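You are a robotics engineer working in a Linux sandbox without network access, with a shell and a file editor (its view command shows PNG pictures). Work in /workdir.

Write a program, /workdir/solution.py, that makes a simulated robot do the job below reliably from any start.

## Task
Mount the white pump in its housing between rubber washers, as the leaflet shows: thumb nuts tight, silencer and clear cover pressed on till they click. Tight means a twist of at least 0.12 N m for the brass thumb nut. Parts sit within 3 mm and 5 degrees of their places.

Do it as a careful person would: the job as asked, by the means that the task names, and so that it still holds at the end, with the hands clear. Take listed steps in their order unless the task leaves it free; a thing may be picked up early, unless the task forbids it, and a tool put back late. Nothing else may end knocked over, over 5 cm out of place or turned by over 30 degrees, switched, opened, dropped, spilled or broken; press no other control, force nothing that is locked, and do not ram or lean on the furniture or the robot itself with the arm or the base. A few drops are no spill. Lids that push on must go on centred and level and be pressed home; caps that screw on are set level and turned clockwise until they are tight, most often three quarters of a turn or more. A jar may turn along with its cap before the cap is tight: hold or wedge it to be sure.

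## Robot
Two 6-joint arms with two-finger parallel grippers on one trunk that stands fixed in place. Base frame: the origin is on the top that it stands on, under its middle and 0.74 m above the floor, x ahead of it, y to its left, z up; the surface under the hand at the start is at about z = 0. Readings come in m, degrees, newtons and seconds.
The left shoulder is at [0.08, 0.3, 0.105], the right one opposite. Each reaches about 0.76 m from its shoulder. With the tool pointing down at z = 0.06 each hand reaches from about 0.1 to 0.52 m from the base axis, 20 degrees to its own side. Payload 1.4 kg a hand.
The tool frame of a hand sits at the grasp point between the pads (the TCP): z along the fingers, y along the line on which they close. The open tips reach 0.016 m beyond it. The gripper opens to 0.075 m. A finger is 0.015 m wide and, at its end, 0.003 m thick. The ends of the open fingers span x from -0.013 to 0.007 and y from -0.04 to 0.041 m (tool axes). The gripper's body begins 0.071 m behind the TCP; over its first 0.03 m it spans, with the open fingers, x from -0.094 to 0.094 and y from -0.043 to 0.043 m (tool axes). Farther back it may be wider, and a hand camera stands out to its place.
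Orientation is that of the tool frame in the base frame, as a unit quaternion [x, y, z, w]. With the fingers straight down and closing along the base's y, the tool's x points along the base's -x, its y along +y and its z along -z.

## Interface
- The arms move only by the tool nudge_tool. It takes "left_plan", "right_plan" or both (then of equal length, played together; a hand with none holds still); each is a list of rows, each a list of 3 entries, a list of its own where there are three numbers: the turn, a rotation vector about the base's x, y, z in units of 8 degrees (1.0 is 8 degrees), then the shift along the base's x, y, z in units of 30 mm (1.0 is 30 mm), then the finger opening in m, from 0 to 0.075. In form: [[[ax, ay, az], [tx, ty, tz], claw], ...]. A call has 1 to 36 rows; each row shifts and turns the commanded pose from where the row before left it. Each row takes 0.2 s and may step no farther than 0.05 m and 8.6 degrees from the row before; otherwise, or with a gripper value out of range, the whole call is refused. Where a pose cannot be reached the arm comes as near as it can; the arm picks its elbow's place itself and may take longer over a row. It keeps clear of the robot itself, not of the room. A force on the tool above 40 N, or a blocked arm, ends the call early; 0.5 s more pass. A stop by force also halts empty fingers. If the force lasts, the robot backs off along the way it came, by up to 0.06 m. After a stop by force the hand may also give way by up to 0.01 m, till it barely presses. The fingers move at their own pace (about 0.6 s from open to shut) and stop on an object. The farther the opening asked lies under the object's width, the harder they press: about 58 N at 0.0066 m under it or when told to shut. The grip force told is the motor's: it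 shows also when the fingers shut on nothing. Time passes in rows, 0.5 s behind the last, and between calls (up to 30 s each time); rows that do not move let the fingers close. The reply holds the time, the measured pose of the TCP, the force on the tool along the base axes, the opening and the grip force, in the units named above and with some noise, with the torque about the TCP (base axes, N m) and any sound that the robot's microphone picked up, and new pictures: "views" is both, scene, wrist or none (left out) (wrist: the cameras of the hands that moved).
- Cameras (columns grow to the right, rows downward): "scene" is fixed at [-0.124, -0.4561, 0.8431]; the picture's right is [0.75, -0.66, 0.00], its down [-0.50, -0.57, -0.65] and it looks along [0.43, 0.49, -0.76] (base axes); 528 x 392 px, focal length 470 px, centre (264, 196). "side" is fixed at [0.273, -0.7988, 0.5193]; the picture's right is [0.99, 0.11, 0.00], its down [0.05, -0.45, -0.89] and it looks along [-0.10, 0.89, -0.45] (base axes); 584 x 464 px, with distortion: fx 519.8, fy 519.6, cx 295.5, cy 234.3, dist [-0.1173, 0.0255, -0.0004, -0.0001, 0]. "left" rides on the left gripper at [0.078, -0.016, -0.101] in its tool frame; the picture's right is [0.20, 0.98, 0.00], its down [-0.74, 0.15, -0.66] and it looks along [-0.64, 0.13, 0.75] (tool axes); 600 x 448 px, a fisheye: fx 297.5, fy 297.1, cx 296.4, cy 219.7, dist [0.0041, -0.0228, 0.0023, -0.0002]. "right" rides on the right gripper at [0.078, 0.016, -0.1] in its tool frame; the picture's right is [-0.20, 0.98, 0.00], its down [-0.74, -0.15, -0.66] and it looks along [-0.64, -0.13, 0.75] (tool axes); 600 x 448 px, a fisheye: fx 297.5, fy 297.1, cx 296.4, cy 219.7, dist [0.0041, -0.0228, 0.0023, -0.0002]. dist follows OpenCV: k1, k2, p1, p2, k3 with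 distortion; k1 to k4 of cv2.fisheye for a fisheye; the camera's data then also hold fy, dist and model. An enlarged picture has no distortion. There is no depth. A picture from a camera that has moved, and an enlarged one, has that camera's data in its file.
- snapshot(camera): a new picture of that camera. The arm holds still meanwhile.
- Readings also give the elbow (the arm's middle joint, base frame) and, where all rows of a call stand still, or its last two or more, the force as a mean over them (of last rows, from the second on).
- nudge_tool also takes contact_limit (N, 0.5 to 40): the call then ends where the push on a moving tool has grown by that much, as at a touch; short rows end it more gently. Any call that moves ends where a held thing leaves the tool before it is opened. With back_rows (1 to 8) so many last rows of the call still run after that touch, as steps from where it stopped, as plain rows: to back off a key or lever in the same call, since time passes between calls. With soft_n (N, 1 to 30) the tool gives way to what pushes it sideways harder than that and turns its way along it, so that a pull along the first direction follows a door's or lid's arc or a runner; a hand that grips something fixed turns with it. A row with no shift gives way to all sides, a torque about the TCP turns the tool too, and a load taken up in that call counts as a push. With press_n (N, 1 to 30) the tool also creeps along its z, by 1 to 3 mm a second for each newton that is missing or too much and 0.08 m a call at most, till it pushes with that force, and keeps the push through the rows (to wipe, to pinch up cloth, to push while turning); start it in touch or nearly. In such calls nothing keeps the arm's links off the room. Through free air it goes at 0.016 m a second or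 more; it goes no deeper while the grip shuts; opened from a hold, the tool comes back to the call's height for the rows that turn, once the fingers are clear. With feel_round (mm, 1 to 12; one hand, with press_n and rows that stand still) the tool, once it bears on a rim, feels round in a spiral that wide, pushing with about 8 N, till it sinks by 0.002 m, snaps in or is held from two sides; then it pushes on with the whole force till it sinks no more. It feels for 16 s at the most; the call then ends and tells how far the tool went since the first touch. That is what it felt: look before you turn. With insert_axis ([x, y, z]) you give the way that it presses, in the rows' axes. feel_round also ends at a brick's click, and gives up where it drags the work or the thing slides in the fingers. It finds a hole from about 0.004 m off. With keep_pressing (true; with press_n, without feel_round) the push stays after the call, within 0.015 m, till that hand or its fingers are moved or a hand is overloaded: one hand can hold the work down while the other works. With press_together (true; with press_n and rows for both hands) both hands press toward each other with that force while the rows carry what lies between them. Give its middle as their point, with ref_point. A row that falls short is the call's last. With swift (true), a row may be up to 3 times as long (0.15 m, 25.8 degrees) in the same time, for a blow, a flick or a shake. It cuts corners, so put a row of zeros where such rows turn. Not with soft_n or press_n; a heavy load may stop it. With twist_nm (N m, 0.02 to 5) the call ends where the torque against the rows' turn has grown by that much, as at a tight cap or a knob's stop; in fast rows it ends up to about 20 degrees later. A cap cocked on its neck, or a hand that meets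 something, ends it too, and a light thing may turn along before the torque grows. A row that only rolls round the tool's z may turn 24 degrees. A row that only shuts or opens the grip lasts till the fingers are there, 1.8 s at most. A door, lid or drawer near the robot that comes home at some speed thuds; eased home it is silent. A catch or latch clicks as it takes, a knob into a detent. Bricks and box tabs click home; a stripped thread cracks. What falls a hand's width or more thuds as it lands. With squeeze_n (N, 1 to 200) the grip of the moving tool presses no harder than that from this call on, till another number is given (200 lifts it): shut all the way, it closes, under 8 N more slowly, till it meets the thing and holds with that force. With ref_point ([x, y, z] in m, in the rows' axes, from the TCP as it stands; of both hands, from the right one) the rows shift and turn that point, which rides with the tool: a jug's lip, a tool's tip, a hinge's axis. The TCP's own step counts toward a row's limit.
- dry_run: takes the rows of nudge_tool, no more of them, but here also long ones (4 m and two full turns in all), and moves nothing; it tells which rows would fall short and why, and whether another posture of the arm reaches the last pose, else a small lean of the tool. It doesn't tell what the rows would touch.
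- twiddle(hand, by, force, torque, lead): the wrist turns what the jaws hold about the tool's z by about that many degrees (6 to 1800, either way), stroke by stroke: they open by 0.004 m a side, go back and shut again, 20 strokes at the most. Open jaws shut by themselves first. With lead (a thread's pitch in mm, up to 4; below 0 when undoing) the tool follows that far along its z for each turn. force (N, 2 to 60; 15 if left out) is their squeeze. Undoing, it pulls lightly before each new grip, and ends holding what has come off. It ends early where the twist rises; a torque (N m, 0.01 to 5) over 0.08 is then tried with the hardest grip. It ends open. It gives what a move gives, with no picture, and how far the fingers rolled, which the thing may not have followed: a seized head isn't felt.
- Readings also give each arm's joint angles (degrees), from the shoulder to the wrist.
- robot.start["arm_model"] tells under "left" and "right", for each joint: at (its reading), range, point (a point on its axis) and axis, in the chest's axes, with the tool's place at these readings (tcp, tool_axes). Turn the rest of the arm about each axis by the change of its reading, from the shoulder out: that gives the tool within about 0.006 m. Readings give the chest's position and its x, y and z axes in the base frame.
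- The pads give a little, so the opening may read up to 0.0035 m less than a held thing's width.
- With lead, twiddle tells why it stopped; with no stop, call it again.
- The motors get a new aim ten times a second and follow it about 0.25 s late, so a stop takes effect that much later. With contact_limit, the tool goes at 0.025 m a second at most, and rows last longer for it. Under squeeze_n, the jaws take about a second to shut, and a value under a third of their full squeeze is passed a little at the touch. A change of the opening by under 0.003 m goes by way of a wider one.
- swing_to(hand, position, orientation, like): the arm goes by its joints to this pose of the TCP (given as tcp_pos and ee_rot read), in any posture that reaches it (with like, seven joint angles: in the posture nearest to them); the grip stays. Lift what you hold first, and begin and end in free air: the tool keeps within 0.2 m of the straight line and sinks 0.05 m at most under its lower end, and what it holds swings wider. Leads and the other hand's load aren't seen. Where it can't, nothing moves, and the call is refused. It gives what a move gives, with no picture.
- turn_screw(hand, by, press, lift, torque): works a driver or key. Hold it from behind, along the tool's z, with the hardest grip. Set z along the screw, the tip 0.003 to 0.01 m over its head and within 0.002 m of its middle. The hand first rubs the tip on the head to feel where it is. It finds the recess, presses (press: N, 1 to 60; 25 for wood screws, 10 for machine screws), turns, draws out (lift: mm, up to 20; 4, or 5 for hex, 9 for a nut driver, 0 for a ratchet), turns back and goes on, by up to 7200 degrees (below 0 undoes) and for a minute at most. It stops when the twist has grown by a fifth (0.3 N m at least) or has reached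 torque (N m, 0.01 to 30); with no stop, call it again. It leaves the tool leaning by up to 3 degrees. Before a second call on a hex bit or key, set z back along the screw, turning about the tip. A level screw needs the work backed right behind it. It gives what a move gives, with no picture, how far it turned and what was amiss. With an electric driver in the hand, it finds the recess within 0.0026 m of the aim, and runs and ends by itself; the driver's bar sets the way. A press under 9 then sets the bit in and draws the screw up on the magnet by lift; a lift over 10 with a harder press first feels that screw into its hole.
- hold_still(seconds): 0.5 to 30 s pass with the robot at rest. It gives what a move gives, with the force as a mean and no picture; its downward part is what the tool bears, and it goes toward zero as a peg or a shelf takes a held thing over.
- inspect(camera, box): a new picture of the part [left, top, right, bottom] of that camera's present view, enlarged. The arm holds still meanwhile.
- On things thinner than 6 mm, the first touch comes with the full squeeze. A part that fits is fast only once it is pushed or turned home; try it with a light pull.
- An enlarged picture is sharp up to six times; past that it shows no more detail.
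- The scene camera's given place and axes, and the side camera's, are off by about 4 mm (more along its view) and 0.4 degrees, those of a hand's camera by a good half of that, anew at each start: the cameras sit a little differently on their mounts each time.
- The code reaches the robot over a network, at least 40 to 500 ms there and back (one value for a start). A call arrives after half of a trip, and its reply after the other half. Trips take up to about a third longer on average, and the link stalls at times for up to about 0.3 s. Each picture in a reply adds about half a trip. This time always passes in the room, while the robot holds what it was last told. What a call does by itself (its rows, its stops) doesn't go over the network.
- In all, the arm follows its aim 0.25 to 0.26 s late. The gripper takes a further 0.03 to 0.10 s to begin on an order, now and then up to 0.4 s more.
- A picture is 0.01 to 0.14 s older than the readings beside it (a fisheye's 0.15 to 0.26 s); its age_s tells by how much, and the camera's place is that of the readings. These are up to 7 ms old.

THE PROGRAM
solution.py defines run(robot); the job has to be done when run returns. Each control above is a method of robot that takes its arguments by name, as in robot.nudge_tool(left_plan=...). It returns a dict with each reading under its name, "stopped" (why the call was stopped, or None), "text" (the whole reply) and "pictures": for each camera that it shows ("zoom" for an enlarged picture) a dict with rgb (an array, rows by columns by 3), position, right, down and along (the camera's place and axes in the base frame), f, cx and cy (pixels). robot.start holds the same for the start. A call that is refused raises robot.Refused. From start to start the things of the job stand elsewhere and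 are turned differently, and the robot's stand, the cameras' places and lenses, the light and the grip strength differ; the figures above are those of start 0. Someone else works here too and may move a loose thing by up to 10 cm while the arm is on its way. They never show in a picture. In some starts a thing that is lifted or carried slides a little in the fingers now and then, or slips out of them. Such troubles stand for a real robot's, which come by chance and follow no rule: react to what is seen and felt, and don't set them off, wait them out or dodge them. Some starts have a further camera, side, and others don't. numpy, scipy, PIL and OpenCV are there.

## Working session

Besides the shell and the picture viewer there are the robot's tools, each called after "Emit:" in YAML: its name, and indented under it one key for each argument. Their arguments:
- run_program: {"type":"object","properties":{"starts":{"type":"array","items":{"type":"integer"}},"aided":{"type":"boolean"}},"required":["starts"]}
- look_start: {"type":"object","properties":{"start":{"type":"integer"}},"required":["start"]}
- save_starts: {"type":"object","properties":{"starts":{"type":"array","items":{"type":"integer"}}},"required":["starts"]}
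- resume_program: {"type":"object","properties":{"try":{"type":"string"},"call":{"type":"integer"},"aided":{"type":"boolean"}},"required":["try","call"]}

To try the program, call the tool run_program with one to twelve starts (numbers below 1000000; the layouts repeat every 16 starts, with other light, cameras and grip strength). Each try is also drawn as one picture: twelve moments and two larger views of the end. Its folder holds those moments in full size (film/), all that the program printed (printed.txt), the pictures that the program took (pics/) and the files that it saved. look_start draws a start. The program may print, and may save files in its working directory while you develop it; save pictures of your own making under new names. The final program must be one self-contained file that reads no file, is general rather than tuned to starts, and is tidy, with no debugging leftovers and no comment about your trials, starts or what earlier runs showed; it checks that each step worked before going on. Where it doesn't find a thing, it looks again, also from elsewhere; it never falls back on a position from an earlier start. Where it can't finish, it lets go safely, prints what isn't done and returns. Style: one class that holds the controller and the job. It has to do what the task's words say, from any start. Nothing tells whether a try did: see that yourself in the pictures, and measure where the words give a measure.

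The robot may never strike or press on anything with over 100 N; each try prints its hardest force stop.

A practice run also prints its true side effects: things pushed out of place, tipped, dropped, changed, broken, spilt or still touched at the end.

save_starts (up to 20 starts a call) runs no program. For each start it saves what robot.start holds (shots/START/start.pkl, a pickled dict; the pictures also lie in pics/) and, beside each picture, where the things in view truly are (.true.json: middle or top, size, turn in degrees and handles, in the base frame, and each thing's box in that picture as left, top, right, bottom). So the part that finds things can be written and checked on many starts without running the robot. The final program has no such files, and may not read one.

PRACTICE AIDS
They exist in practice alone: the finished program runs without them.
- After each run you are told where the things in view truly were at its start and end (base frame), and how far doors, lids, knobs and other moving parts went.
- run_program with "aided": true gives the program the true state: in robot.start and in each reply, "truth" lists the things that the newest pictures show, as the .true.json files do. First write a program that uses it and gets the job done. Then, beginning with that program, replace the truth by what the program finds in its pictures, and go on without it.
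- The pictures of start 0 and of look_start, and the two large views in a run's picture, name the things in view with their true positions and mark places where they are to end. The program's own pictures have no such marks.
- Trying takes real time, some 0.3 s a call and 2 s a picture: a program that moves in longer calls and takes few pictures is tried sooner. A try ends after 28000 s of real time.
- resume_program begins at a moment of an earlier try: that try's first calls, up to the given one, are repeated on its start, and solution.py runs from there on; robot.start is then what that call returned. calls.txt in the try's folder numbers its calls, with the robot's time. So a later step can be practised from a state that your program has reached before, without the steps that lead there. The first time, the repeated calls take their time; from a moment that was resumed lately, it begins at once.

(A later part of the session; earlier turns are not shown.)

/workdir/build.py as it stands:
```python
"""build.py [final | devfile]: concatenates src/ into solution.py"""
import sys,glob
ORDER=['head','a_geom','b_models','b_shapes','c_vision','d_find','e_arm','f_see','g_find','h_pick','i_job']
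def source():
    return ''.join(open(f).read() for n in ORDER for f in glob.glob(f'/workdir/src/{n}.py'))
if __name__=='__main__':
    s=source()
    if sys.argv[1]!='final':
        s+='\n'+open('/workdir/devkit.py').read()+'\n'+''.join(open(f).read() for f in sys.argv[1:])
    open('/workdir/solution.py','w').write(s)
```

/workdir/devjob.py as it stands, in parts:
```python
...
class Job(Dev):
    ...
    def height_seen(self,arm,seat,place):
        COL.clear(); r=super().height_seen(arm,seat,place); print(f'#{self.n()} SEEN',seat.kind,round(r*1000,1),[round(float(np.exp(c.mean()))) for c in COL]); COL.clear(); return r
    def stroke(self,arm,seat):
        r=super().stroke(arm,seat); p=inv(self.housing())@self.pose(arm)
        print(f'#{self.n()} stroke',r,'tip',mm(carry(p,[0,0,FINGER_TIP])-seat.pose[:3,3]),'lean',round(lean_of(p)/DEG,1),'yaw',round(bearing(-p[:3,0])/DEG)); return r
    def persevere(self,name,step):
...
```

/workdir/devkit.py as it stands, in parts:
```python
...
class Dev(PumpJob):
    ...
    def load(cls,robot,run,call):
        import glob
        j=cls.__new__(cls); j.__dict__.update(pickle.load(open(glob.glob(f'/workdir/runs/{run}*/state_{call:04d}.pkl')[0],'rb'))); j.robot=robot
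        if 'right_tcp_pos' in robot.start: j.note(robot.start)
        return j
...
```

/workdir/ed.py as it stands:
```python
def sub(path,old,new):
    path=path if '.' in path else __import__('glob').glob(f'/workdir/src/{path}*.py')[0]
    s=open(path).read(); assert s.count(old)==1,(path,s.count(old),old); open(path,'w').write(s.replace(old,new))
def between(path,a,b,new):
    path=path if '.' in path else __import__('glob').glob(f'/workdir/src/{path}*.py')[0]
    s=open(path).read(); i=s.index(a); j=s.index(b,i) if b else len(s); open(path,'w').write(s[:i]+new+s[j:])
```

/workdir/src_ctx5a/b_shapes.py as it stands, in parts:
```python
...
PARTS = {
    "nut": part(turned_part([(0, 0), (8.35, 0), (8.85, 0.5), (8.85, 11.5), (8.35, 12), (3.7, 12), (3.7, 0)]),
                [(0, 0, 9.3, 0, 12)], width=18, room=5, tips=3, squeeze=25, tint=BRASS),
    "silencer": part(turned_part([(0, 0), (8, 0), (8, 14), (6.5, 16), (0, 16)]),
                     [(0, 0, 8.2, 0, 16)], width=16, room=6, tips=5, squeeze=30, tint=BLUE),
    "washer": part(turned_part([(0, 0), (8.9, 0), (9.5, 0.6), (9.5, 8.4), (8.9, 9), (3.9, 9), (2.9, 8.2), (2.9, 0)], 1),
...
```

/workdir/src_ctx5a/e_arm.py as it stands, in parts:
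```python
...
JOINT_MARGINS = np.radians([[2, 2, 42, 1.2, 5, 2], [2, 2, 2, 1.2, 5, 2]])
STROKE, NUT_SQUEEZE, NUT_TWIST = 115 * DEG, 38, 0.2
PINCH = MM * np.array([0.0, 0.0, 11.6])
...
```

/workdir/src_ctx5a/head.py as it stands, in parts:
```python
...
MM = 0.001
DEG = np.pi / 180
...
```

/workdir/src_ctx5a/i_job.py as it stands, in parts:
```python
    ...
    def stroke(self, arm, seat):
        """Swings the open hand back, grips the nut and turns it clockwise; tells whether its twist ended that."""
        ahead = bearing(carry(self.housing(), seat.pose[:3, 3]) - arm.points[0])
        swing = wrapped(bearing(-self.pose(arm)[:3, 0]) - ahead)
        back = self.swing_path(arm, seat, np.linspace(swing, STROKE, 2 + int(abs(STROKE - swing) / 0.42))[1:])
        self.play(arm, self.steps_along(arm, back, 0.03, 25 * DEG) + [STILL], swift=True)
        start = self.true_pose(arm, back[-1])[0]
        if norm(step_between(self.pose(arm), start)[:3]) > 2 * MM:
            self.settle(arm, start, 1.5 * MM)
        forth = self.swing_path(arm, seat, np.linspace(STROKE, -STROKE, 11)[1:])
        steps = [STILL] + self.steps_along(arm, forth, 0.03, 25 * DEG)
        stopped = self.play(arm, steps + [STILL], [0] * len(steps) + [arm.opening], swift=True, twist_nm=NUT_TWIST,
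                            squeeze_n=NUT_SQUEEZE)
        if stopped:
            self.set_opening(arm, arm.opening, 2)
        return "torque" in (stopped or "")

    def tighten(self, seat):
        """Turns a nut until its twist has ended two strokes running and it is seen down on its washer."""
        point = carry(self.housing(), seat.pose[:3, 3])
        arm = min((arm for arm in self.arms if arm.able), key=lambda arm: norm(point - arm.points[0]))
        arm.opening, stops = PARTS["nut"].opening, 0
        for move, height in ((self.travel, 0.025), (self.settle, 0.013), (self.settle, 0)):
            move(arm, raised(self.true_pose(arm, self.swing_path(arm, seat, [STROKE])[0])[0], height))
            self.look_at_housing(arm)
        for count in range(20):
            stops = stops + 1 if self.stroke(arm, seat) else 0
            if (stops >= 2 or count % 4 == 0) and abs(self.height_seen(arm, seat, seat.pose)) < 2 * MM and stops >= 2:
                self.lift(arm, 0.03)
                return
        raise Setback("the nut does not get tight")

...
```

View /workdir/tmp/m.png

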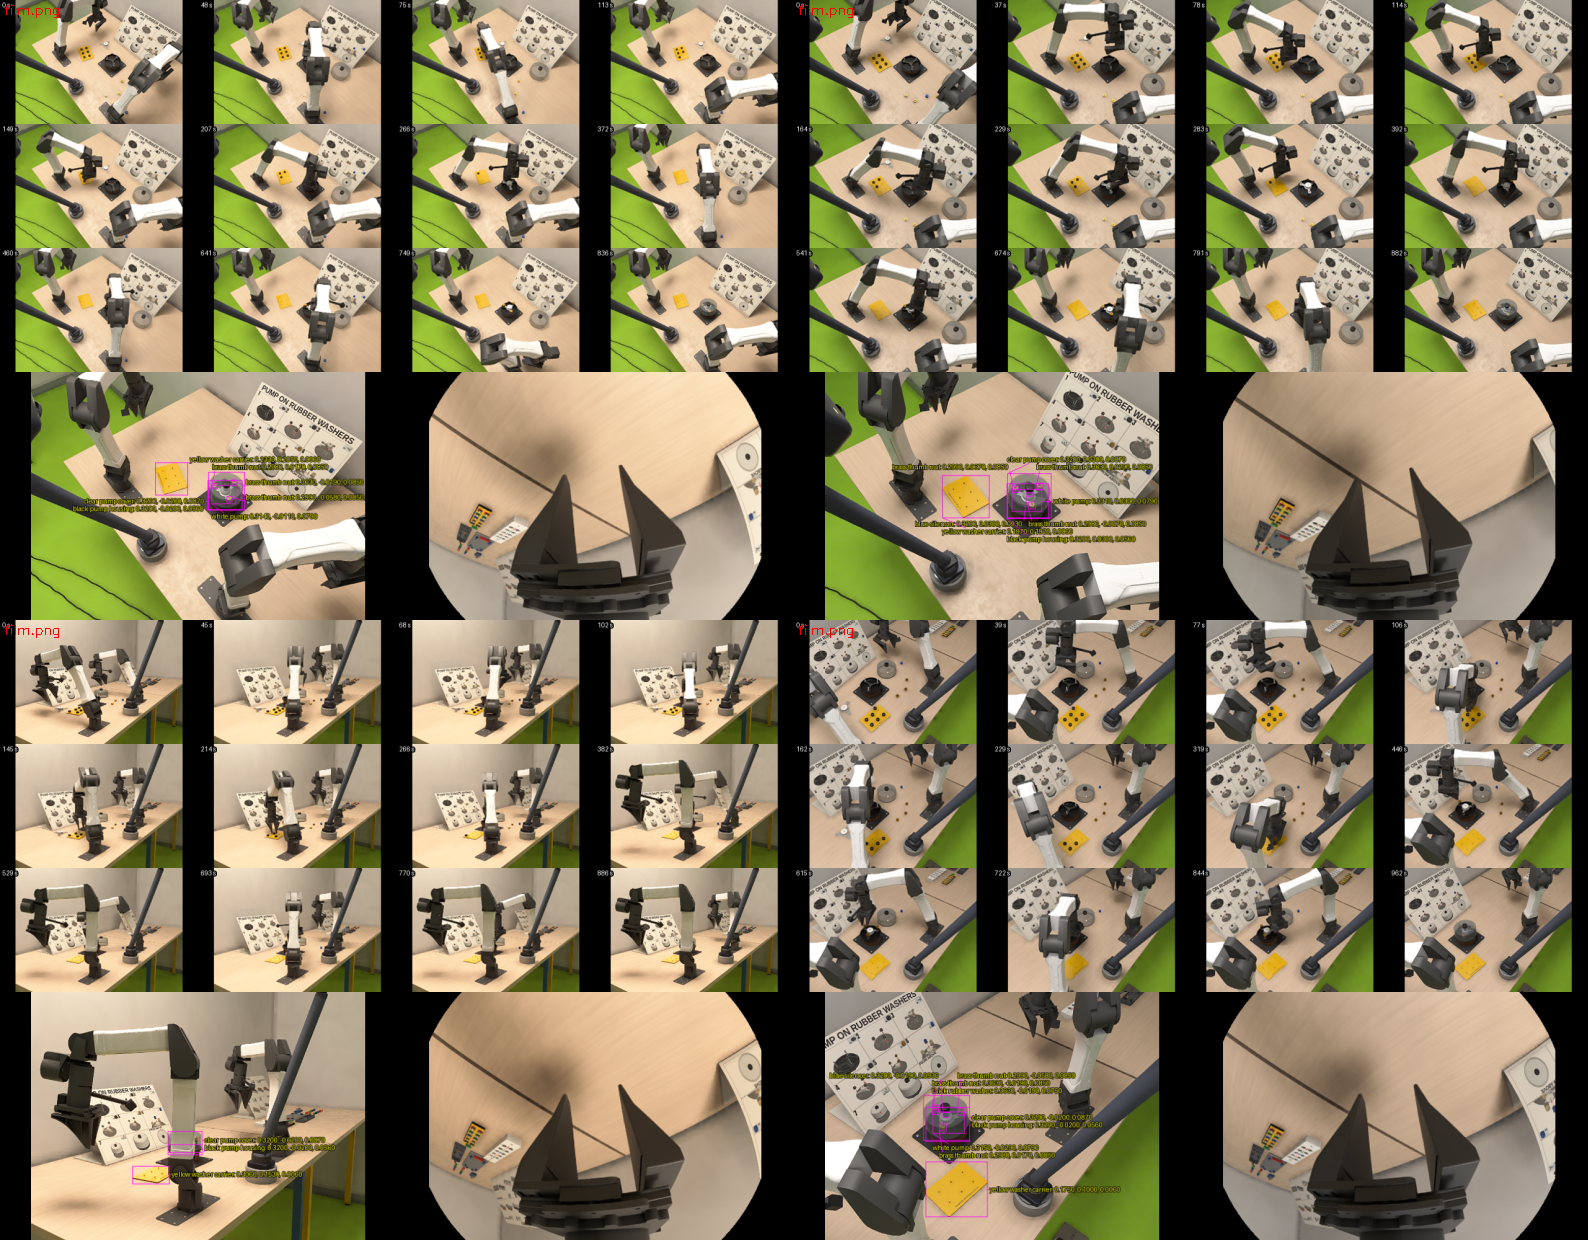

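```bash
cd /workdir && awk '/STATE == 15/,/STATE == 17/' runs/021_start18/printed.txt | grep -E "STATE|stroke|SEEN|stopped|^[a-z]|settle|housing" | cut -c1-140
```

```text
#419 STATE == 15 tighten a nut t=610 real=869
#422 housing left 0.78/0.77 [ 1.   0.3 -0.3]mm [-0.1 -0.3  0.1]deg 
#425 settle x3 [-0.7 -0.2 -1.1]mm [-0.   0.2  0.2]deg
#426 housing left 0.81/0.76 [ 0.1 -0.6  0.1]mm [-0.1 -0.  -0.1]deg 
#428 settle x2 [ 0.8 -0.1  0.2]mm [-0.2 -0.1 -0.2]deg
#429 housing left 0.80/0.72 [0.  0.4 0.1]mm [0.1 0.  0.1]deg 
#431 stroke False tip [0.1 0.4 4. ] lean 0.4 yaw -165
#432 housing left 0.77/0.75 [-0.5 -0.  -0.7]mm [-0.  -0.1 -0.1]deg 
#432 SEEN nut 4.1 []
#434 stroke False tip [ 0.7 -0.1  5.6] lean 0.9 yaw -165
#437 settle x2 [-1.3 -0.5 -0.1]mm [-0.1 -0.3 -0.1]deg
#438 stroke False tip [1.  1.1 4.8] lean 0.5 yaw -165
#440 settle x1 [ 0.  -0.2  0.7]mm [ 0.1 -0.2  0. ]deg
#441 stroke False tip [ 1.5 -0.   4.9] lean 0.4 yaw -165
#443 stroke False tip [-1.  -0.3  4.5] lean 0.7 yaw -165
#444 housing left 0.78/0.74 [-0.4 -0.4 -0.2]mm [-0.   0.1 -0.1]deg 
#444 SEEN nut 2.3 []
#446 stroke False tip [-0.4  0.2  6.9] lean 0.6 yaw -165
#448 settle x1 [0.6 0.6 1. ]mm [-0.2  0.1  0.3]deg
#449 stroke False tip [ 0.9 -0.8  5.6] lean 0.9 yaw -165
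#452 settle x2 [-0.8 -0.   0. ]mm [-0.3  0.   0. ]deg
#453 stroke False tip [ 0.4 -1.6  6. ] lean 0.6 yaw -165
#455 stroke False tip [0.4 0.1 5.4] lean 0.8 yaw -165
#456 housing left 0.78/0.75 [ 0.3 -0.2  0.1]mm [-0.  0. -0.]deg 
#456 SEEN nut 0.5 []
#458 settle x1 [ 1.2  0.1 -0.3]mm [-0.2  0.1 -0. ]deg
  #459 nudge_tool stopped: stopped in row 11 (left hand): the torque grew by the amount asked; the commanded pose is now the measured one
#460 stroke True tip [-2.  -1.8  4. ] lean 1.3 yaw -151
  #462 nudge_tool stopped: stopped in row 3 (left hand): the torque grew by the amount asked; the commanded pose is now the measured one
#463 stroke True tip [-1.1  0.1  4.1] lean 1.3 yaw 56
#464 housing left 0.80/0.77 [ 0.1 -0.2 -0.2]mm [-0.2 -0.4 -0.2]deg 
#464 SEEN nut -0.1 []
#465 STATE == 16 tighten a nut t=710 real=1053
#469 housing right 0.80/0.83 [-0.1 -0.3 -0.3]mm [-0.  -0.2 -0.3]deg 
#472 settle x3 [-0.2  1.  -1.1]mm [-0.1 -0.1  0.2]deg
#473 housing right 0.79/0.79 [0.5 0.4 0. ]mm [-0. -0.  0.]deg 
#475 settle x2 [0.1 0.  0.8]mm [-0.   0.3  0. ]deg
#476 housing right 0.79/0.77 [ 0.7 -1.  -0. ]mm [ 0.   0.  -0.2]deg 
#478 stroke False tip [-1.3  2.3  1.8] lean 0.4 yaw -68
#479 housing right 0.79/0.71 [ 1.7 -0.6  0.4]mm [-0.  -0.3  0. ]deg 
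#479 SEEN nut 4.3 []
#481 settle x1 [ 0.2 -1.2  0.4]mm [-0.5  0.3 -0. ]deg
#482 stroke False tip [-0.8  1.6  5.1] lean 0.8 yaw -68
#484 stroke False tip [-0.2 -0.8  6.2] lean 0.7 yaw -69
#486 settle x1 [ 0.2 -0.6  0.3]mm [-0.1 -0.2  0.3]deg
#487 stroke False tip [-0.5  2.2  5.4] lean 0.6 yaw -68
#489 stroke False tip [ 0.4 -0.2  4.8] lean 0.6 yaw -68
#490 housing right 0.77/0.70 [-0.3 -0.1  0.1]mm [ 0.   0.2 -0.2]deg 
#490 SEEN nut 2.1 []
#492 settle x1 [-0.8  0.3 -0.2]mm [-0.4  0.2 -0. ]deg
#493 stroke False tip [-1.3  1.   5.9] lean 1.0 yaw -68
#495 stroke False tip [-0.7 -0.4  3.9] lean 0.7 yaw -68
#497 stroke False tip [-1.4 -0.2  4.4] lean 0.8 yaw -68
#499 settle x1 [-0.3 -0.4  0.1]mm [-0.3 -0.2  0.4]deg
#500 stroke False tip [0.3 1.6 5.1] lean 0.7 yaw -69
#501 housing right 0.80/0.72 [-0.2  0.3 -0.2]mm [-0.   0.2  0.1]deg 
#501 SEEN nut 0.3 []
#503 settle x1 [-0.8 -0.5  0.5]mm [-0.1  0.  -0.3]deg
#504 stroke False tip [-0.7  0.5  5.6] lean 1.0 yaw -68
  #506 nudge_tool stopped: stopped in row 3 (right hand): the torque grew by the amount asked; the commanded pose is now the measured one
#507 stroke True tip [-0.7  1.1  5.2] lean 0.2 yaw 146
  #509 nudge_tool stopped: stopped in row 4 (right hand): the torque grew by the amount asked; the commanded pose is now the measured one
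#510 stroke True tip [-0.3  1.3  4. ] lean 0.2 yaw 147
#511 housing right 0.80/0.77 [ 1.3 -0.1 -0.4]mm [-0.1  0.1 -0. ]deg 
#511 SEEN nut 1.4 []
#512 STATE == 17 mount a silencer t=818 real=1254
```

```bash
cd /workdir && awk '/STATE == 14/,/STATE == 15/' runs/021_start18/printed.txt | grep -E "STATE|stroke|SEEN|stopped|^[a-z]|settle|housing" | cut -c1-120; python - <<'E'
import pickle,numpy as np
L=pickle.load(open('/workdir/runs/021_start18/log.pkl','rb'))
for i in (335,338,339,342,346):
    n,kw,r=L[i]
    print(i,n,{k:v for k,v in kw.items() if 'plan' not in k}, [len(v) for k,v in kw.items() if 'plan' in k])
    print('   ',{k:r[k] for k in r if k.startswith('right_') or k in('t','stopped','heard')})
E
```

```text
#289 STATE == 14 tighten a nut t=391 real=532
#291 housing right 0.78/0.76 [-0.6  1.2  0.2]mm [-0.   0.1  0. ]deg 
#294 settle x3 [ 1.   0.  -0.1]mm [0.1 0.  0.1]deg
#295 housing right 0.75/0.74 [ 1.  -0.4 -0. ]mm [ 0.   0.  -0.1]deg 
#298 settle x3 [ 0.3  0.9 -2.1]mm [-0.1  0.2 -0. ]deg
#299 housing right 0.78/0.72 [ 0.4 -0.  -0.3]mm [0.1 0.  0. ]deg 
#301 stroke False tip [-1.7  0.4  6.6] lean 0.6 yaw -72
#302 housing right 0.74/0.74 [ 1.3 -1.8  0.2]mm [-0.  -0.1 -0.1]deg 
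#302 SEEN nut 5.2 []
#304 settle x1 [ 0.2 -0.   0.7]mm [-0.1 -0.1 -0.1]deg
#305 stroke False tip [-0.5  1.5  6. ] lean 0.7 yaw -71
#307 stroke False tip [0.6 0.1 5. ] lean 0.9 yaw -72
#309 settle x1 [ 1.1  0.6 -0.8]mm [ 0.1 -0.3  0. ]deg
#310 stroke False tip [-1.3  0.9  5.5] lean 0.7 yaw -71
#312 settle x1 [-0.9 -0.2 -1.1]mm [-0.1 -0.1  0.2]deg
#313 stroke False tip [0.6 0.8 5.8] lean 0.9 yaw -72
#314 housing right 0.72/0.74 [0.4 1.  0.1]mm [-0.2  0.1 -0.1]deg 
#314 SEEN nut 2.8 []
#316 settle x1 [-0.1 -0.9  1.3]mm [-0.1  0.1 -0. ]deg
#317 stroke False tip [-0.2  0.8  4.5] lean 0.8 yaw -72
#321 settle x3 [-0.1 -0.9 -0.1]mm [0.1 0.2 0.1]deg
#322 stroke False tip [-2.2  3.4  5.1] lean 0.9 yaw -71
#324 settle x1 [0.5 1.3 0.1]mm [-0.2 -0.2 -0.1]deg
#325 stroke False tip [-0.5  0.8  6.1] lean 0.8 yaw -71
#327 settle x1 [-0.8  0.  -0.8]mm [-0.1 -0.1  0.5]deg
#328 stroke False tip [1.4 0.8 7.5] lean 0.8 yaw -72
#329 housing right 0.72/0.75 [-0.5  0.1 -0.1]mm [0.  0.  0.2]deg 
#329 SEEN nut 2.0 []
#333 settle x3 [ 0.7 -1.2  1.1]mm [ 0.3 -0.1 -0.1]deg
  #334 nudge_tool stopped: stopped in row 12 (right hand): the torque grew by the amount asked; the commanded pose is no
#335 stroke True tip [-2.1  3.5  6.9] lean 0.0 yaw -63
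#337 settle x1 [ 0.8 -0.3  0.2]mm [ 0.1 -0.1 -0.1]deg
  #338 nudge_tool stopped: stopped in row 7 (right hand): the held thing left the tool; the commanded pose is now the me
#339 stroke False tip [10.  10.9  9.9] lean 3.7 yaw 45
#341 settle x1 [-0.9 -0.2  0.9]mm [ 0.1 -0.5  0.2]deg
  #342 nudge_tool stopped: stopped in row 7 (right hand): the held thing left the tool; the commanded pose is now the me
#343 stroke False tip [15.6  7.9  5.6] lean 4.3 yaw 32
#345 settle x1 [ 0.4 -0.7  2.5]mm [ 0.  -0.6 -0.1]deg
  #346 nudge_tool stopped: stopped in row 7 (right hand): the held thing left the tool; the commanded pose is now the me
#347 stroke False tip [13.3  7.7  7.4] lean 4.1 yaw 32
#348 housing right 0.77/0.58 [ 1.7 -0.9 -0.7]mm [-0.2  0.4 -0.1]deg 
#348 SEEN nut 0.3 []
#350 settle x1 [-0.4 -1.  -1.3]mm [-0.1  0.   0. ]deg
  #351 nudge_tool stopped: stopped in row 7 (right hand): the held thing left the tool; the commanded pose is now the me
#352 stroke False tip [13.9  8.8  8.5] lean 3.5 yaw 34
#354 settle x1 [ 0.4 -0.3  2.6]mm [ 0.4 -0.7 -0.1]deg
  #355 nudge_tool stopped: stopped in row 8 (right hand): the held thing left the tool; the commanded pose is now the me
#356 stroke False tip [14.4  5.3  5.7] lean 4.1 yaw 31
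#360 settle x3 [1.4 0.2 2.6]mm [ 0.3 -0.2 -0. ]deg
  #361 nudge_tool stopped: stopped in row 2 (right hand): the torque grew by the amount asked; the commanded pose is now
#362 stroke True tip [ 3.5 -0.8  7.9] lean 0.3 yaw 153
#364 settle x1 [-1.   0.4  0.1]mm [-0.1  0.   0.1]deg
  #365 nudge_tool stopped: stopped in row 7 (right hand): the held thing left the tool; the commanded pose is now the me
#366 stroke False tip [12.5  6.2  7.7] lean 3.2 yaw 33
#367 housing right 0.75/0.61 [-0.3 -0.   0. ]mm [-0.2 -0.2 -0.1]deg 
#367 SEEN nut 0.2 []
#369 settle x1 [ 0.5 -0.8  0.5]mm [ 0.  -0.3 -0.2]deg
  #370 nudge_tool stopped: stopped in row 7 (right hand): the held thing left the tool; the commanded pose is now the me
#371 stroke False tip [11.7  8.7  9.3] lean 3.6 yaw 41
#373 settle x1 [ 0.1 -1.3 -0.3]mm [ 0.1 -0.4 -0.1]deg
  #374 nudge_tool stopped: stopped in row 7 (right hand): the held thing left the tool; the commanded pose is now the me
#375 stroke False tip [11.7  9.5  6.6] lean 3.4 yaw 41
#379 settle x3 [0.8 0.6 0.1]mm [0.2 0.2 0. ]deg
  #380 nudge_tool stopped: stopped in row 4 (right hand): the torque grew by the amount asked; the commanded pose is now
#381 stroke True tip [ 1.2 -1.8  4.5] lean 0.6 yaw 123
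tighten a nut: the nut does not get tight
#383 housing right 0.75/0.76 [-1.4  1.9  0. ]mm [-0.1 -0.1  0.1]deg 
#384 settle x1 [0.7 0.  0.9]mm [0.1 0.2 0.1]deg
#385 housing right 0.73/0.74 [ 1.2 -0.9  0.3]mm [ 0.  -0.  -0.1]deg 
#388 settle x3 [0.1 1.  0.5]mm [ 0.2 -0.   0. ]deg
#389 housing right 0.74/0.73 [ 0.5 -0.6 -0. ]mm [ 0.1  0.  -0. ]deg 
  #391 nudge_tool stopped: stopped in row 8 (right hand): the held thing left the tool; the commanded pose is now the me
#392 stroke False tip [14.4  7.   6.9] lean 3.5 yaw 30
#393 housing right 0.73/0.59 [ 0.8  0.2 -0.5]mm [-0.1  0.3  0. ]deg 
#393 SEEN nut 0.2 []
#395 settle x1 [-0.8 -0.1 -0.7]mm [-0.2 -0.3  0.2]deg
  #396 nudge_tool stopped: stopped in row 7 (right hand): the held thing left the tool; the commanded pose is now the me
#397 stroke False tip [11.7  7.6  9.6] lean 3.4 yaw 33
#399 settle x1 [-0.6 -0.7  0. ]mm [-0.1 -0.1  0. ]deg
  #400 nudge_tool stopped: stopped in row 7 (right hand): the held thing left the tool; the commanded pose is now the me
#401 stroke False tip [12.4  7.4  7.6] lean 3.4 yaw 33
#405 settle x3 [ 0.5 -0.3  0.5]mm [ 0.1 -0.  -0. ]deg
  #406 nudge_tool stopped: stopped in row 7 (right hand): the held thing left the tool; the commanded pose is now the me
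#407 stroke False tip [13.4 10.2  6.3] lean 4.4 yaw 43
#410 settle x2 [ 1.  -0.7  1.4]mm [ 0.4 -0.5 -0.3]deg
  #411 nudge_tool stopped: stopped in row 3 (right hand): the torque grew by the amount asked; the commanded pose is now
#412 stroke True tip [3.  0.  5.7] lean 0.5 yaw 150
#413 housing right 0.74/0.71 [0.3 0.4 0.1]mm [ 0.1 -0.  -0.2]deg 
#413 SEEN nut 0.4 []
#415 settle x1 [-0.2  0.   0.5]mm [-0.   0.1  0.3]deg
  #416 nudge_tool stopped: stopped in row 4 (right hand): the torque grew by the amount asked; the commanded pose is now
#417 stroke True tip [ 1.1 -0.7  5.5] lean 0.3 yaw 120
#418 housing right 0.74/0.73 [-0.9  1.2 -0.1]mm [-0.1 -0.1  0.2]deg 
#418 SEEN nut 0.9 []
#419 STATE == 15 tighten a nut t=610 real=869
335 nudge_tool {} [2]
    {'stopped': None, 't': 485.2, 'right_tcp_pos': [0.3596, -0.0098, 0.1055], 'right_ee_rot': [0.528, 0.849, 0.027, -0.003], 'right_ft_force': [-0.2, -0.8, -0.8], 'right_mean force': [-1.39, -1.44, -0.71], 'right_ft_torque': [0.01, 0.03, 0.04], 'right_grip_width': 0.0279, 'right_grasp_force': 0.0, 'right_joint angles': [37.6, 27.4, 0.0, 75.2, 74.5, 88.7, 101.4], 'right_elbow': [0.172, -0.2141, 0.3388]}
338 nudge_tool {'swift': True, 'twist_nm': 0.2, 'squeeze_n': 38} [12]
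    {'stopped': 'stopped in row 7 (right hand): the held thing left the tool; the commanded pose is now the measured one', 't': 491.8, 'right_tcp_pos': [0.3709, -0.0006, 0.1063], 'right_ee_rot': [-0.372, 0.926, 0.028, 0.054], 'right_ft_force': [1.9, 3.1, 0.6], 'right_ft_torque': [0.07, -0.07, -0.11], 'right_grip_width': 0.0, 'right_grasp_force': 25.1, 'right_joint angles': [43.6, 42.8, 0.0, 49.3, 81.0, 89.3, -0.1], 'right_elbow': [0.2041, -0.1629, 0.299]}
339 nudge_tool {} [2]
    {'stopped': None, 't': 493.4, 'right_tcp_pos': [0.37, -0.0019, 0.1059], 'right_ee_rot': [-0.371, 0.927, 0.027, 0.05], 'right_ft_force': [-2.5, -2.1, -2.2], 'right_mean force': [-3.28, -3.04, -2.32], 'right_ft_torque': [0.07, -0.15, 0.01], 'right_grip_width': 0.0279, 'right_grasp_force': 0.1, 'right_joint angles': [43.6, 42.8, 0.0, 49.3, 81.3, 89.3, 0.0], 'right_elbow': [0.2041, -0.1629, 0.299]}
342 nudge_tool {'swift': True, 'twist_nm': 0.2, 'squeeze_n': 38} [12]
    {'stopped': 'stopped in row 7 (right hand): the held thing left the tool; the commanded pose is now the measured one', 't': 499.3, 'right_tcp_pos': [0.3755, -0.0049, 0.1021], 'right_ee_rot': [-0.268, 0.961, 0.029, 0.055], 'right_ft_force': [7.7, 8.1, 4.1], 'right_ft_torque': [-0.06, 0.0, -0.09], 'right_grip_width': 0.0, 'right_grasp_force': 40.0, 'right_joint angles': [41.9, 42.2, 0.0, 51.1, 79.6, 89.8, 10.8], 'right_elbow': [0.207, -0.168, 0.3001]}
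346 nudge_tool {'swift': True, 'twist_nm': 0.2, 'squeeze_n': 38} [12]
    {'stopped': 'stopped in row 7 (right hand): the held thing left the tool; the commanded pose is now the measured one', 't': 506.6, 'right_tcp_pos': [0.3748, -0.004, 0.1025], 'right_ee_rot': [-0.271, 0.961, 0.029, 0.056], 'right_ft_force': [-9.1, -8.4, -4.5], 'right_ft_torque': [0.0, -0.05, -0.08], 'right_grip_width': 0.0, 'right_grasp_force': 39.9, 'right_joint angles': [42.1, 42.0, 0.0, 51.5, 79.3, 89.8, 10.7], 'right_elbow': [0.206, -0.168, 0.3011]}
```

```bash
cd /workdir && awk '/STATE == 16/,/STATE == 17/' runs/021_start27/printed.txt | grep -E "STATE|stroke|SEEN|stopped|^[a-z]" | cut -c1-120 | tail -12; python - <<'E'
import pickle,numpy as np,glob
for run in sorted(glob.glob('/workdir/runs/02[01]*')):
    L=pickle.load(open(run+'/log.pkl','rb')); s=''
    g=[]
    for i,(n,kw,r) in enumerate(L):
        if 'twist_nm' in kw:
            st=r['stopped']; h='right' if 'right_plan' in kw else 'left'
            s+='.' if not st else (f" T{st.split()[3]}" if 'torque' in st else f" L{st.split()[3]}")+f"({r[h+'_ft_torque'][2]},{r[h+'_grasp_force']:.0f},{r[h+'_grip_width']*1000:.1f})"
    print(run[-11:],s)
E
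```

```text
#409 stroke False tip [0.2 0.  4.5] lean 0.5 yaw -64
  #413 nudge_tool stopped: stopped in row 4 (right hand): the torque grew by the amount asked; the commanded pose is now
#414 stroke True tip [ 2.3 -2.   5.8] lean 0.3 yaw 150
  #417 nudge_tool stopped: stopped in row 6 (right hand): the held thing left the tool; the commanded pose is now the me
#418 stroke False tip [ 5.2 12.5  6.1] lean 2.7 yaw 71
  #421 nudge_tool stopped: stopped in row 4 (right hand): the torque grew by the amount asked; the commanded pose is now
#422 stroke True tip [ 1.2 -2.1  6.3] lean 0.1 yaw 137
#423 SEEN nut 0.4 []
  #427 nudge_tool stopped: stopped in row 3 (right hand): the torque grew by the amount asked; the commanded pose is now
#428 stroke True tip [-0.9 -0.2  5.5] lean 0.6 yaw 139
#429 SEEN nut 1.8 []
#430 STATE == 17 mount a silencer t=801 real=1144
020_start29 ......... T11(-0.1,31,16.0) T4(-0.09,30,16.3).......... T4(-0.09,30,16.1) T4(-0.16,32,16.7).......... T3(-0.2,32,15.9) T4(-0.17,32,16.7)
020_start30 ......... T10(0.0,37,16.2) T4(-0.19,35,15.8).......... T4(-0.1,35,15.8) T3(-0.19,38,16.9).......... T4(-0.19,37,16.2) T4(-0.07,33,16.6)
021_start18 ......... T12(0.02,0,27.9) L7(-0.11,25,0.0) L7(-0.09,40,0.0) L7(-0.08,40,0.0) L7(-0.08,25,0.0) L8(-0.05,0,0.4) T2(-0.18,32,16.9) L7(0.09,25,0.0) L7(-0.05,23,0.0) L7(-0.06,27,0.0) T4(-0.08,30,16.0) L8(-0.11,40,0.0) L7(-0.04,40,0.0) L7(-0.05,16,0.0) L7(-0.01,40,0.0) T3(-0.14,33,17.0) T4(0.03,28,16.0)......... T11(-0.04,31,15.9) T3(-0.16,29,16.4).......... T3(0.02,30,16.3) T4(-0.12,30,16.0)
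021_start19 ......... T13(-0.18,33,16.0) T3(-0.13,36,17.0)......... T12(-0.01,0,27.8) T3(-0.23,34,16.0)......... T11(-0.1,33,16.0) T4(-0.04,33,16.3)
021_start23 .......... T3(-0.2,33,16.0) T3(0.0,30,16.0).......... T4(-0.04,33,16.0) T4(-0.07,26,16.0)......... T11(-0.01,33,16.3) T4(-0.1,30,16.3)
021_start27 ......... T12(-0.04,0,27.9) T3(-0.11,36,16.7)......... T11(-0.13,34,16.1) T4(-0.07,32,16.5).......... T4(-0.15,29,16.1) L6(-0.06,33,0.0) T4(-0.09,32,16.5) T3(-0.01,31,16.3)
```

```bash
cd /workdir && awk '/STATE == 17/,/HELD/' runs/021_start19/printed.txt | grep -v "would fall short" | cut -c1-170 | head -40; for s in 19 27 18 23; do echo "== $s"; grep -E "SINK to (78.9|81.9|81.8)" runs/021_start$s/printed.txt | awk '{print $4,$6,$7,$8,$9,$10}' | sed 's/mm.*//' | tr '\n' ';'; echo; grep -o "LINED x[0-9]*" runs/021_start$s/printed.txt | tr '\n' ' ' | sed 's/LINED //g'; echo; done
```

```text
#432 STATE == 17 mount a silencer t=728 real=1083
#439 GRIP silencer [ 154.9 -339.5    0.2] right yaw -53 tilt 0 dry runs 7
#442   silencer 0.80/1.00 x3 warm -0.93 L110 at [ 150.6 -339.4    1.4] moved [-4.3  0.1  1.2]mm [-0.3  0.7  0. ]deg s
#443 settle x1 [ 0.3 -0.2  0.6]mm [ 0.1  0.1 -0.3]deg
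#444   silencer 0.76/1.00 x3 warm -0.92 L84 at [ 150.9 -339.5    1. ] moved [ 0.3 -0.1 -0.4]mm [ 0.   0.1 -0. ]deg s
  #445 TEXT right hand out of reach, approached as far as the arm can: row 2 (row 2: the arm would meet the robot's body; short by 0.008 m and 0.0 degrees)
  #446 TEXT right hand out of reach, approached as far as the arm can: row 1 (row 1: the arm would meet the robot's body; short by 0.006 m and 0.0 degrees)
  #447 TEXT right hand out of reach, approached as far as the arm can: row 1 (row 1: the arm would meet the robot's body; short by 0.005 m and 0.0 degrees)
#447 settle x3 [-1.1  0.4  8.6]mm [ 0.2  0.1 -0.3]deg
mount a silencer: the fingers do not get about the silencer
#601 GRIP silencer [ 150.9 -339.5    1. ] right yaw -69 tilt -16 dry runs 154
#603   silencer 0.81/1.00 x3 warm -0.89 L101 at [ 149.3 -338.4    1.7] moved [-1.6  1.1  0.7]mm [ 0.1  0.3 -0. ]deg s
#604 settle x1 [0.8 0.5 0.4]mm [ 0.2 -0.2  0.2]deg
#605   silencer 0.77/1.00 x3 warm -0.84 L87 at [ 149.4 -338.7    1.6] moved [ 0.1 -0.3 -0.1]mm [ 0.1  0.  -0. ]deg s
#606 settle x1 [-0.3 -0.8 -0.4]mm [-0.1 -0.  -0.5]deg
#609   silencer 0.73/0.65 warm -0.78 L75 at [ 147.3 -338.4   29.6] moved [ 0.1 -0.1  0.2]mm [ 0.5 -0.7  1. ]deg 
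#609   silencer 0.74/0.65 x3 warm -0.78 L75 at [ 147.3 -338.4   29.7] moved [ 0.1 -0.1  0.2]mm [ 0.5 -0.8  1.2]deg s
#609 HELD w 0.015 [-1.7 -0.  21.1]mm [  9.2 -13.5 -69.7]deg
== 19
78.9: 78.6 [ 0.3 0.4 19.8];78.9: 80.7 [-0.5 -0.1 21.9];78.9: 78.8 [-0.2 -0.4 20. ];78.9: 81.2 [ 0.2 -0.1 13.4];78.9: 78.2 [-1.5 0. 8. ];78.9: 80.0 [-0.4 -0.4 9.8];78.9: 78.0 [-0.5 0.6 7.8];78.9: 83.8 [ 0.2 -0.2 4.6];78.9: 84.3 [0.4 0.7 5.1];78.9: 84.1 [1. 0.9 4.9];81.8: 84.7 [ 0.1 0.1 -0.3];
x10 x6 x4 x9 x4 x10 x9 x5 x5 x3 x5 x3 
== 27
78.9: 73.9 [ 0.2 1.6 15.1];78.9: 80.1 [-0.2 -0.4 21.3];78.9: 86.5 [-0.4 -0.2 27.7];81.9: 86.1 [-0.3 -0.1 27.3];78.9: 79.3 [-0.7 0. 20.5];78.9: 81.1 [ 0.3 -0.6 13.3];78.9: 76.0 [-0.5 0.8 5.8];78.9: 79.3 [ 0.8 -0.3 9.1];78.9: 74.6 [-0.6 0.5 4.4];78.9: 83.7 [ 0.5 -0.2 4.5];78.9: 84.2 [ 0.2 -0.3 5.;78.9: 84.0 [ 0.3 -0.5 4.8];81.8: 84.7 [ 0.3 0.7 -0.3];
x3 x4 x12 x5 x5 x4 x4 x3 x4 x4 x4 x7 x4 
== 18
78.9: 80.3 [-0. 0.2 21.5];78.9: 78.4 [-0.3 -0.2 19.6];78.9: 75.5 [-1.2 -0.3 16.7];78.9: 79.6 [-0.5 -0.4 11.8];78.9: 78.0 [-0.3 -0.3 7.8];78.9: 79.4 [ 0.4 -0.9 9.2];78.9: 81.0 [-0.2 -0.9 10.8];78.9: 83.6 [ 0.7 -0.2 4.4];78.9: 84.5 [0.2 1.4 5.3];78.9: 83.6 [0.4 0.1 4.4];81.8: 84.9 [ 0.2 1.3 -0.1];
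x7 x7 x3 x9 x7 x4 x7 x11 x9 x4 x5 x4 
== 23
78.9: 78.3 [-0.6 1. 19.5];78.9: 83.1 [-0.3 1. 24.3];78.9: 79.1 [-0.1 -0.2 20.3];78.9: 75.0 [-0.1 0.2 7.2];78.9: 75.7 [-0.1 0.2 5.5];78.9: 80.8 [ 0.6 -0.1 10.6];78.9: 78.2 [-0.1 -0.7 8. ];78.9: 83.5 [-0.3 0.4 4.3];78.9: 83.4 [ 0.3 -0.2 4.2];78.9: 84.1 [-0.2 -0.2 4.9];81.8: 84.9 [ 0. 0.6 -0.1];
x9 x7 x3 x7 x12 x4 x9 x13 x9 x5 x4 x4 
```

```bash
cd /workdir && cat > slides.py <<'E'
import re,sys,glob
for run in sys.argv[1:]:
  for f in sorted(glob.glob(f'/workdir/runs/{run}*/printed.txt')):
    print('==',f.split('/')[-2]); held=False; prev=None
    for l in open(f):
        if 'GRIP' in l: held=False
        if 'HELD' in l: held=True; prev=None
        if 'SINK' in l or 'SEEN' in l: prev=None
        if 'SEEN' in l: held=False
        m=re.match(r'#(\d+)   (\w+) ([\d.]+)/.*moved \[(.*?)\]mm \[(.*?)\]deg (s?)',l)
        if m and held:
            if not m[6]: prev=float(m[3])
            elif prev is not None and (float(m[3])>prev+.07 or prev<.5): print('  ',prev,l.strip()[:140])
E
python slides.py 018 019 020 021
```

```text
== 018_start0
   0.39 #103   washer 0.38/0.75 x3 warm 0.10 L10 at [306.4 -63.2 108.8] moved [-0.4 -0.2  0.4]mm [-1.2  1.2 -0.1]deg s
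   0.42 #107   washer 0.41/0.75 x3 warm 0.10 L10 at [307.  -64.   89.8] moved [ 0.2  0.5 -0.7]mm [-0.2  0.6 -0. ]deg s
   0.43 #111   washer 0.45/0.73 x3 warm 0.20 L10 at [306.8 -63.4  92.8] moved [ 0.2  0.5 -0.7]mm [-0.   0.4 -0. ]deg s
   0.42 #197   washer 0.42/0.75 x3 warm 0.18 L11 at [306.3 -61.9 108.1] moved [ 0.1  0.4 -0.5]mm [-0.2  0.4 -0. ]deg s
   0.46 #200   washer 0.43/0.76 x3 warm 0.10 L11 at [305.3 -61.9  91.7] moved [-0.2  0.4 -0.3]mm [-0.8  0.8 -0. ]deg s
== 019_start0
== 020_start29
== 020_start30
   0.48 #64   washer 0.50/0.73 x3 warm 0.24 L13 at [364.6 -18.8  89.7] moved [ 0.3  0.5 -0.8]mm [-0.3  0.2 -0. ]deg s
   0.41 #159   washer 0.42/0.71 x3 warm 0.37 L32 at [363.5 -19.  108.8] moved [-0.4 -1.  -1.4]mm [-0.2 -0.2  0. ]deg s
   0.56 #539   cover 0.65/0.79 x2 warm 0.10 L32 at [320.4 -19.6  60.3] moved [ 0.2  2.2 -0.1]mm [ 1.9 -0.1 -1.3]deg s
== 021_start18
   0.42 #74   washer 0.43/0.73 x3 warm 0.32 L34 at [356.6 -25.2 108.2] moved [-0.2 -0.4 -0.6]mm [ 0.1  0.1 -0. ]deg s
   0.47 #76   washer 0.47/0.73 x3 warm 0.30 L37 at [356.9 -23.3  91. ] moved [-0.1 -0.1 -0.3]mm [ 0.3 -0.2 -0. ]deg s
   0.46 #80   washer 0.45/0.72 x3 warm 0.30 L34 at [357.3 -24.8  90.2] moved [-0.2 -0.3 -0.7]mm [ 0.4 -0.4  0. ]deg s
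   0.4 #165   washer 0.33/0.74 x3 warm 0.34 L36 at [362.6 -25.2 111.4] moved [2.  0.7 0. ]mm [ 0.1 -0.3 -0. ]deg s
== 021_start19
   0.45 #124   washer 0.45/0.70 x3 warm 0.34 L12 at [313.7 -62.  108.6] moved [-0.3 -0.7  0.9]mm [-1.1  0.5  0. ]deg s
   0.47 #127   washer 0.49/0.70 x3 warm 0.29 L10 at [312.7 -59.3  91.2] moved [ 0.2  0.6 -0.8]mm [ 0.5  0.4 -0. ]deg s
   0.44 #217   washer 0.45/0.77 x3 warm 0.34 L12 at [312.2 -57.4 109.9] moved [ 0.3  1.  -1.2]mm [ 0.7 -0.2 -0. ]deg s
   0.48 #221   washer 0.45/0.78 x3 warm 0.22 L13 at [313.8 -58.7  91.1] moved [-0.1  1.1 -1. ]mm [-0.1  0.4 -0. ]deg s
   0.48 #225   washer 0.47/0.76 x3 warm 0.24 L12 at [313.1 -58.5  91.4] moved [-0.1  0.3 -0.3]mm [-0.1  0.4 -0.1]deg s
== 021_start23
   0.41 #67   washer 0.41/0.75 x3 warm 0.19 L26 at [361.3 -22.2 105.3] moved [-0.4 -0.9 -1.3]mm [-0.1 -0.3  0. ]deg s
   0.48 #71   washer 0.48/0.74 x3 warm 0.15 L27 at [362.1 -20.9  92.7] moved [-0.2 -0.3 -0.4]mm [ 0.2 -0.1  0. ]deg s
   0.49 #75   washer 0.49/0.74 x3 warm 0.15 L27 at [361.9 -21.   90.7] moved [-0.2 -0.2 -0.3]mm [ 0.   0.2 -0. ]deg s
   0.4 #114   washer 0.40/0.75 x3 warm 0.20 L10 at [298.2 -57.2 103.3] moved [ 0.8  0.5 -1.5]mm [-0.6  0.2 -0. ]deg s
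   0.41 #116   washer 0.42/0.74 x3 warm 0.00 L10 at [298.7 -56.9  91.7] moved [ 0.9  0.4 -1.6]mm [-1.   0.3 -0. ]deg s
   0.4 #156   washer 0.39/0.75 x3 warm 0.18 L27 at [361.8 -21.  107.8] moved [-0.6 -1.1 -1.7]mm [-0.2 -0.1  0. ]deg s
   0.44 #209   washer 0.44/0.75 x3 warm 0.18 L11 at [296.6 -54.9 105.8] moved [ 1.1  0.6 -1.6]mm [ 0.3 -0.6  0. ]deg s
   0.42 #213   washer 0.43/0.73 x3 warm 0.20 L10 at [300.3 -55.   94.8] moved [ 0.7  0.4 -1. ]mm [-0.4 -0.1  0. ]deg s
   0.44 #217   washer 0.47/0.73 x3 warm 0.10 L10 at [297.6 -57.1  93.3] moved [-0.4 -0.2  0.4]mm [-1.4  1.7 -0.1]deg s
== 021_start27
   0.54 #463   cover 0.73/0.80 x3 warm 0.15 L47 at [325.8  34.8 109.6] moved [ 0.9  3.1 -3.9]mm [ 2.6 -0.6 -1.5]deg s
```

```bash
cd /workdir && python - <<'E'
from ed import *
sub('e_','STROKE, NUT_SQUEEZE, NUT_TWIST = 115 * DEG, 38, 0.2','STROKE, NUT_SQUEEZE, NUT_TWIST = 115 * DEG, 45, 0.17')
sub('i_','''"""Swings the open hand back, grips the nut and turns it clockwise; tells whether its twist ended that."""''','''"""Swings the open hand back, grips the nut and turns it clockwise; tells why that was stopped."""''')
sub('i_','''        return "torque" in (stopped or "")
''','''        return stopped or ""
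''')
sub('i_','''"""Turns a nut until its twist has ended two strokes running and it is seen down on its washer."""''','''"""Turns a nut until it is seen down on its washer and has stood fast in two strokes running: its twist
        has ended one, and has ended the other too or has made the fingers slide off."""''')
sub('i_','''arm.opening, stops = PARTS["nut"].opening, 0''','''arm.opening, last = PARTS["nut"].opening, ""''')
sub('i_','''            stops = stops + 1 if self.stroke(arm, seat) else 0
            if (stops >= 2 or count % 4 == 0) and abs(self.height_seen(arm, seat, seat.pose)) < 2 * MM and stops >= 2:
''','''            before, last = last, self.stroke(arm, seat)
            fast = "torque" in before + last and all("torque" in why or "left the tool" in why for why in (before, last))
            if (fast or count % 4 == 0) and abs(self.height_seen(arm, seat, seat.pose)) < 2 * MM and fast:
''')
s=open('devjob.py').read()
s=s.replace("""print(f'#{self.n()} stroke',r,""","""print(f'#{self.n()} stroke',r[11:17]+(' TORQUE' if 'torque' in r else ' LEFT' if 'left the' in r else r),""")
open('devjob.py','w').write(s)
E
awk 'length>120' src/*.py; python build.py devjob.py; ls resume.txt
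```

```text
            fast = "torque" in before + last and all("torque" in why or "left the tool" in why for why in (before, last))
ls: cannot access 'resume.txt': No such file or directory
```

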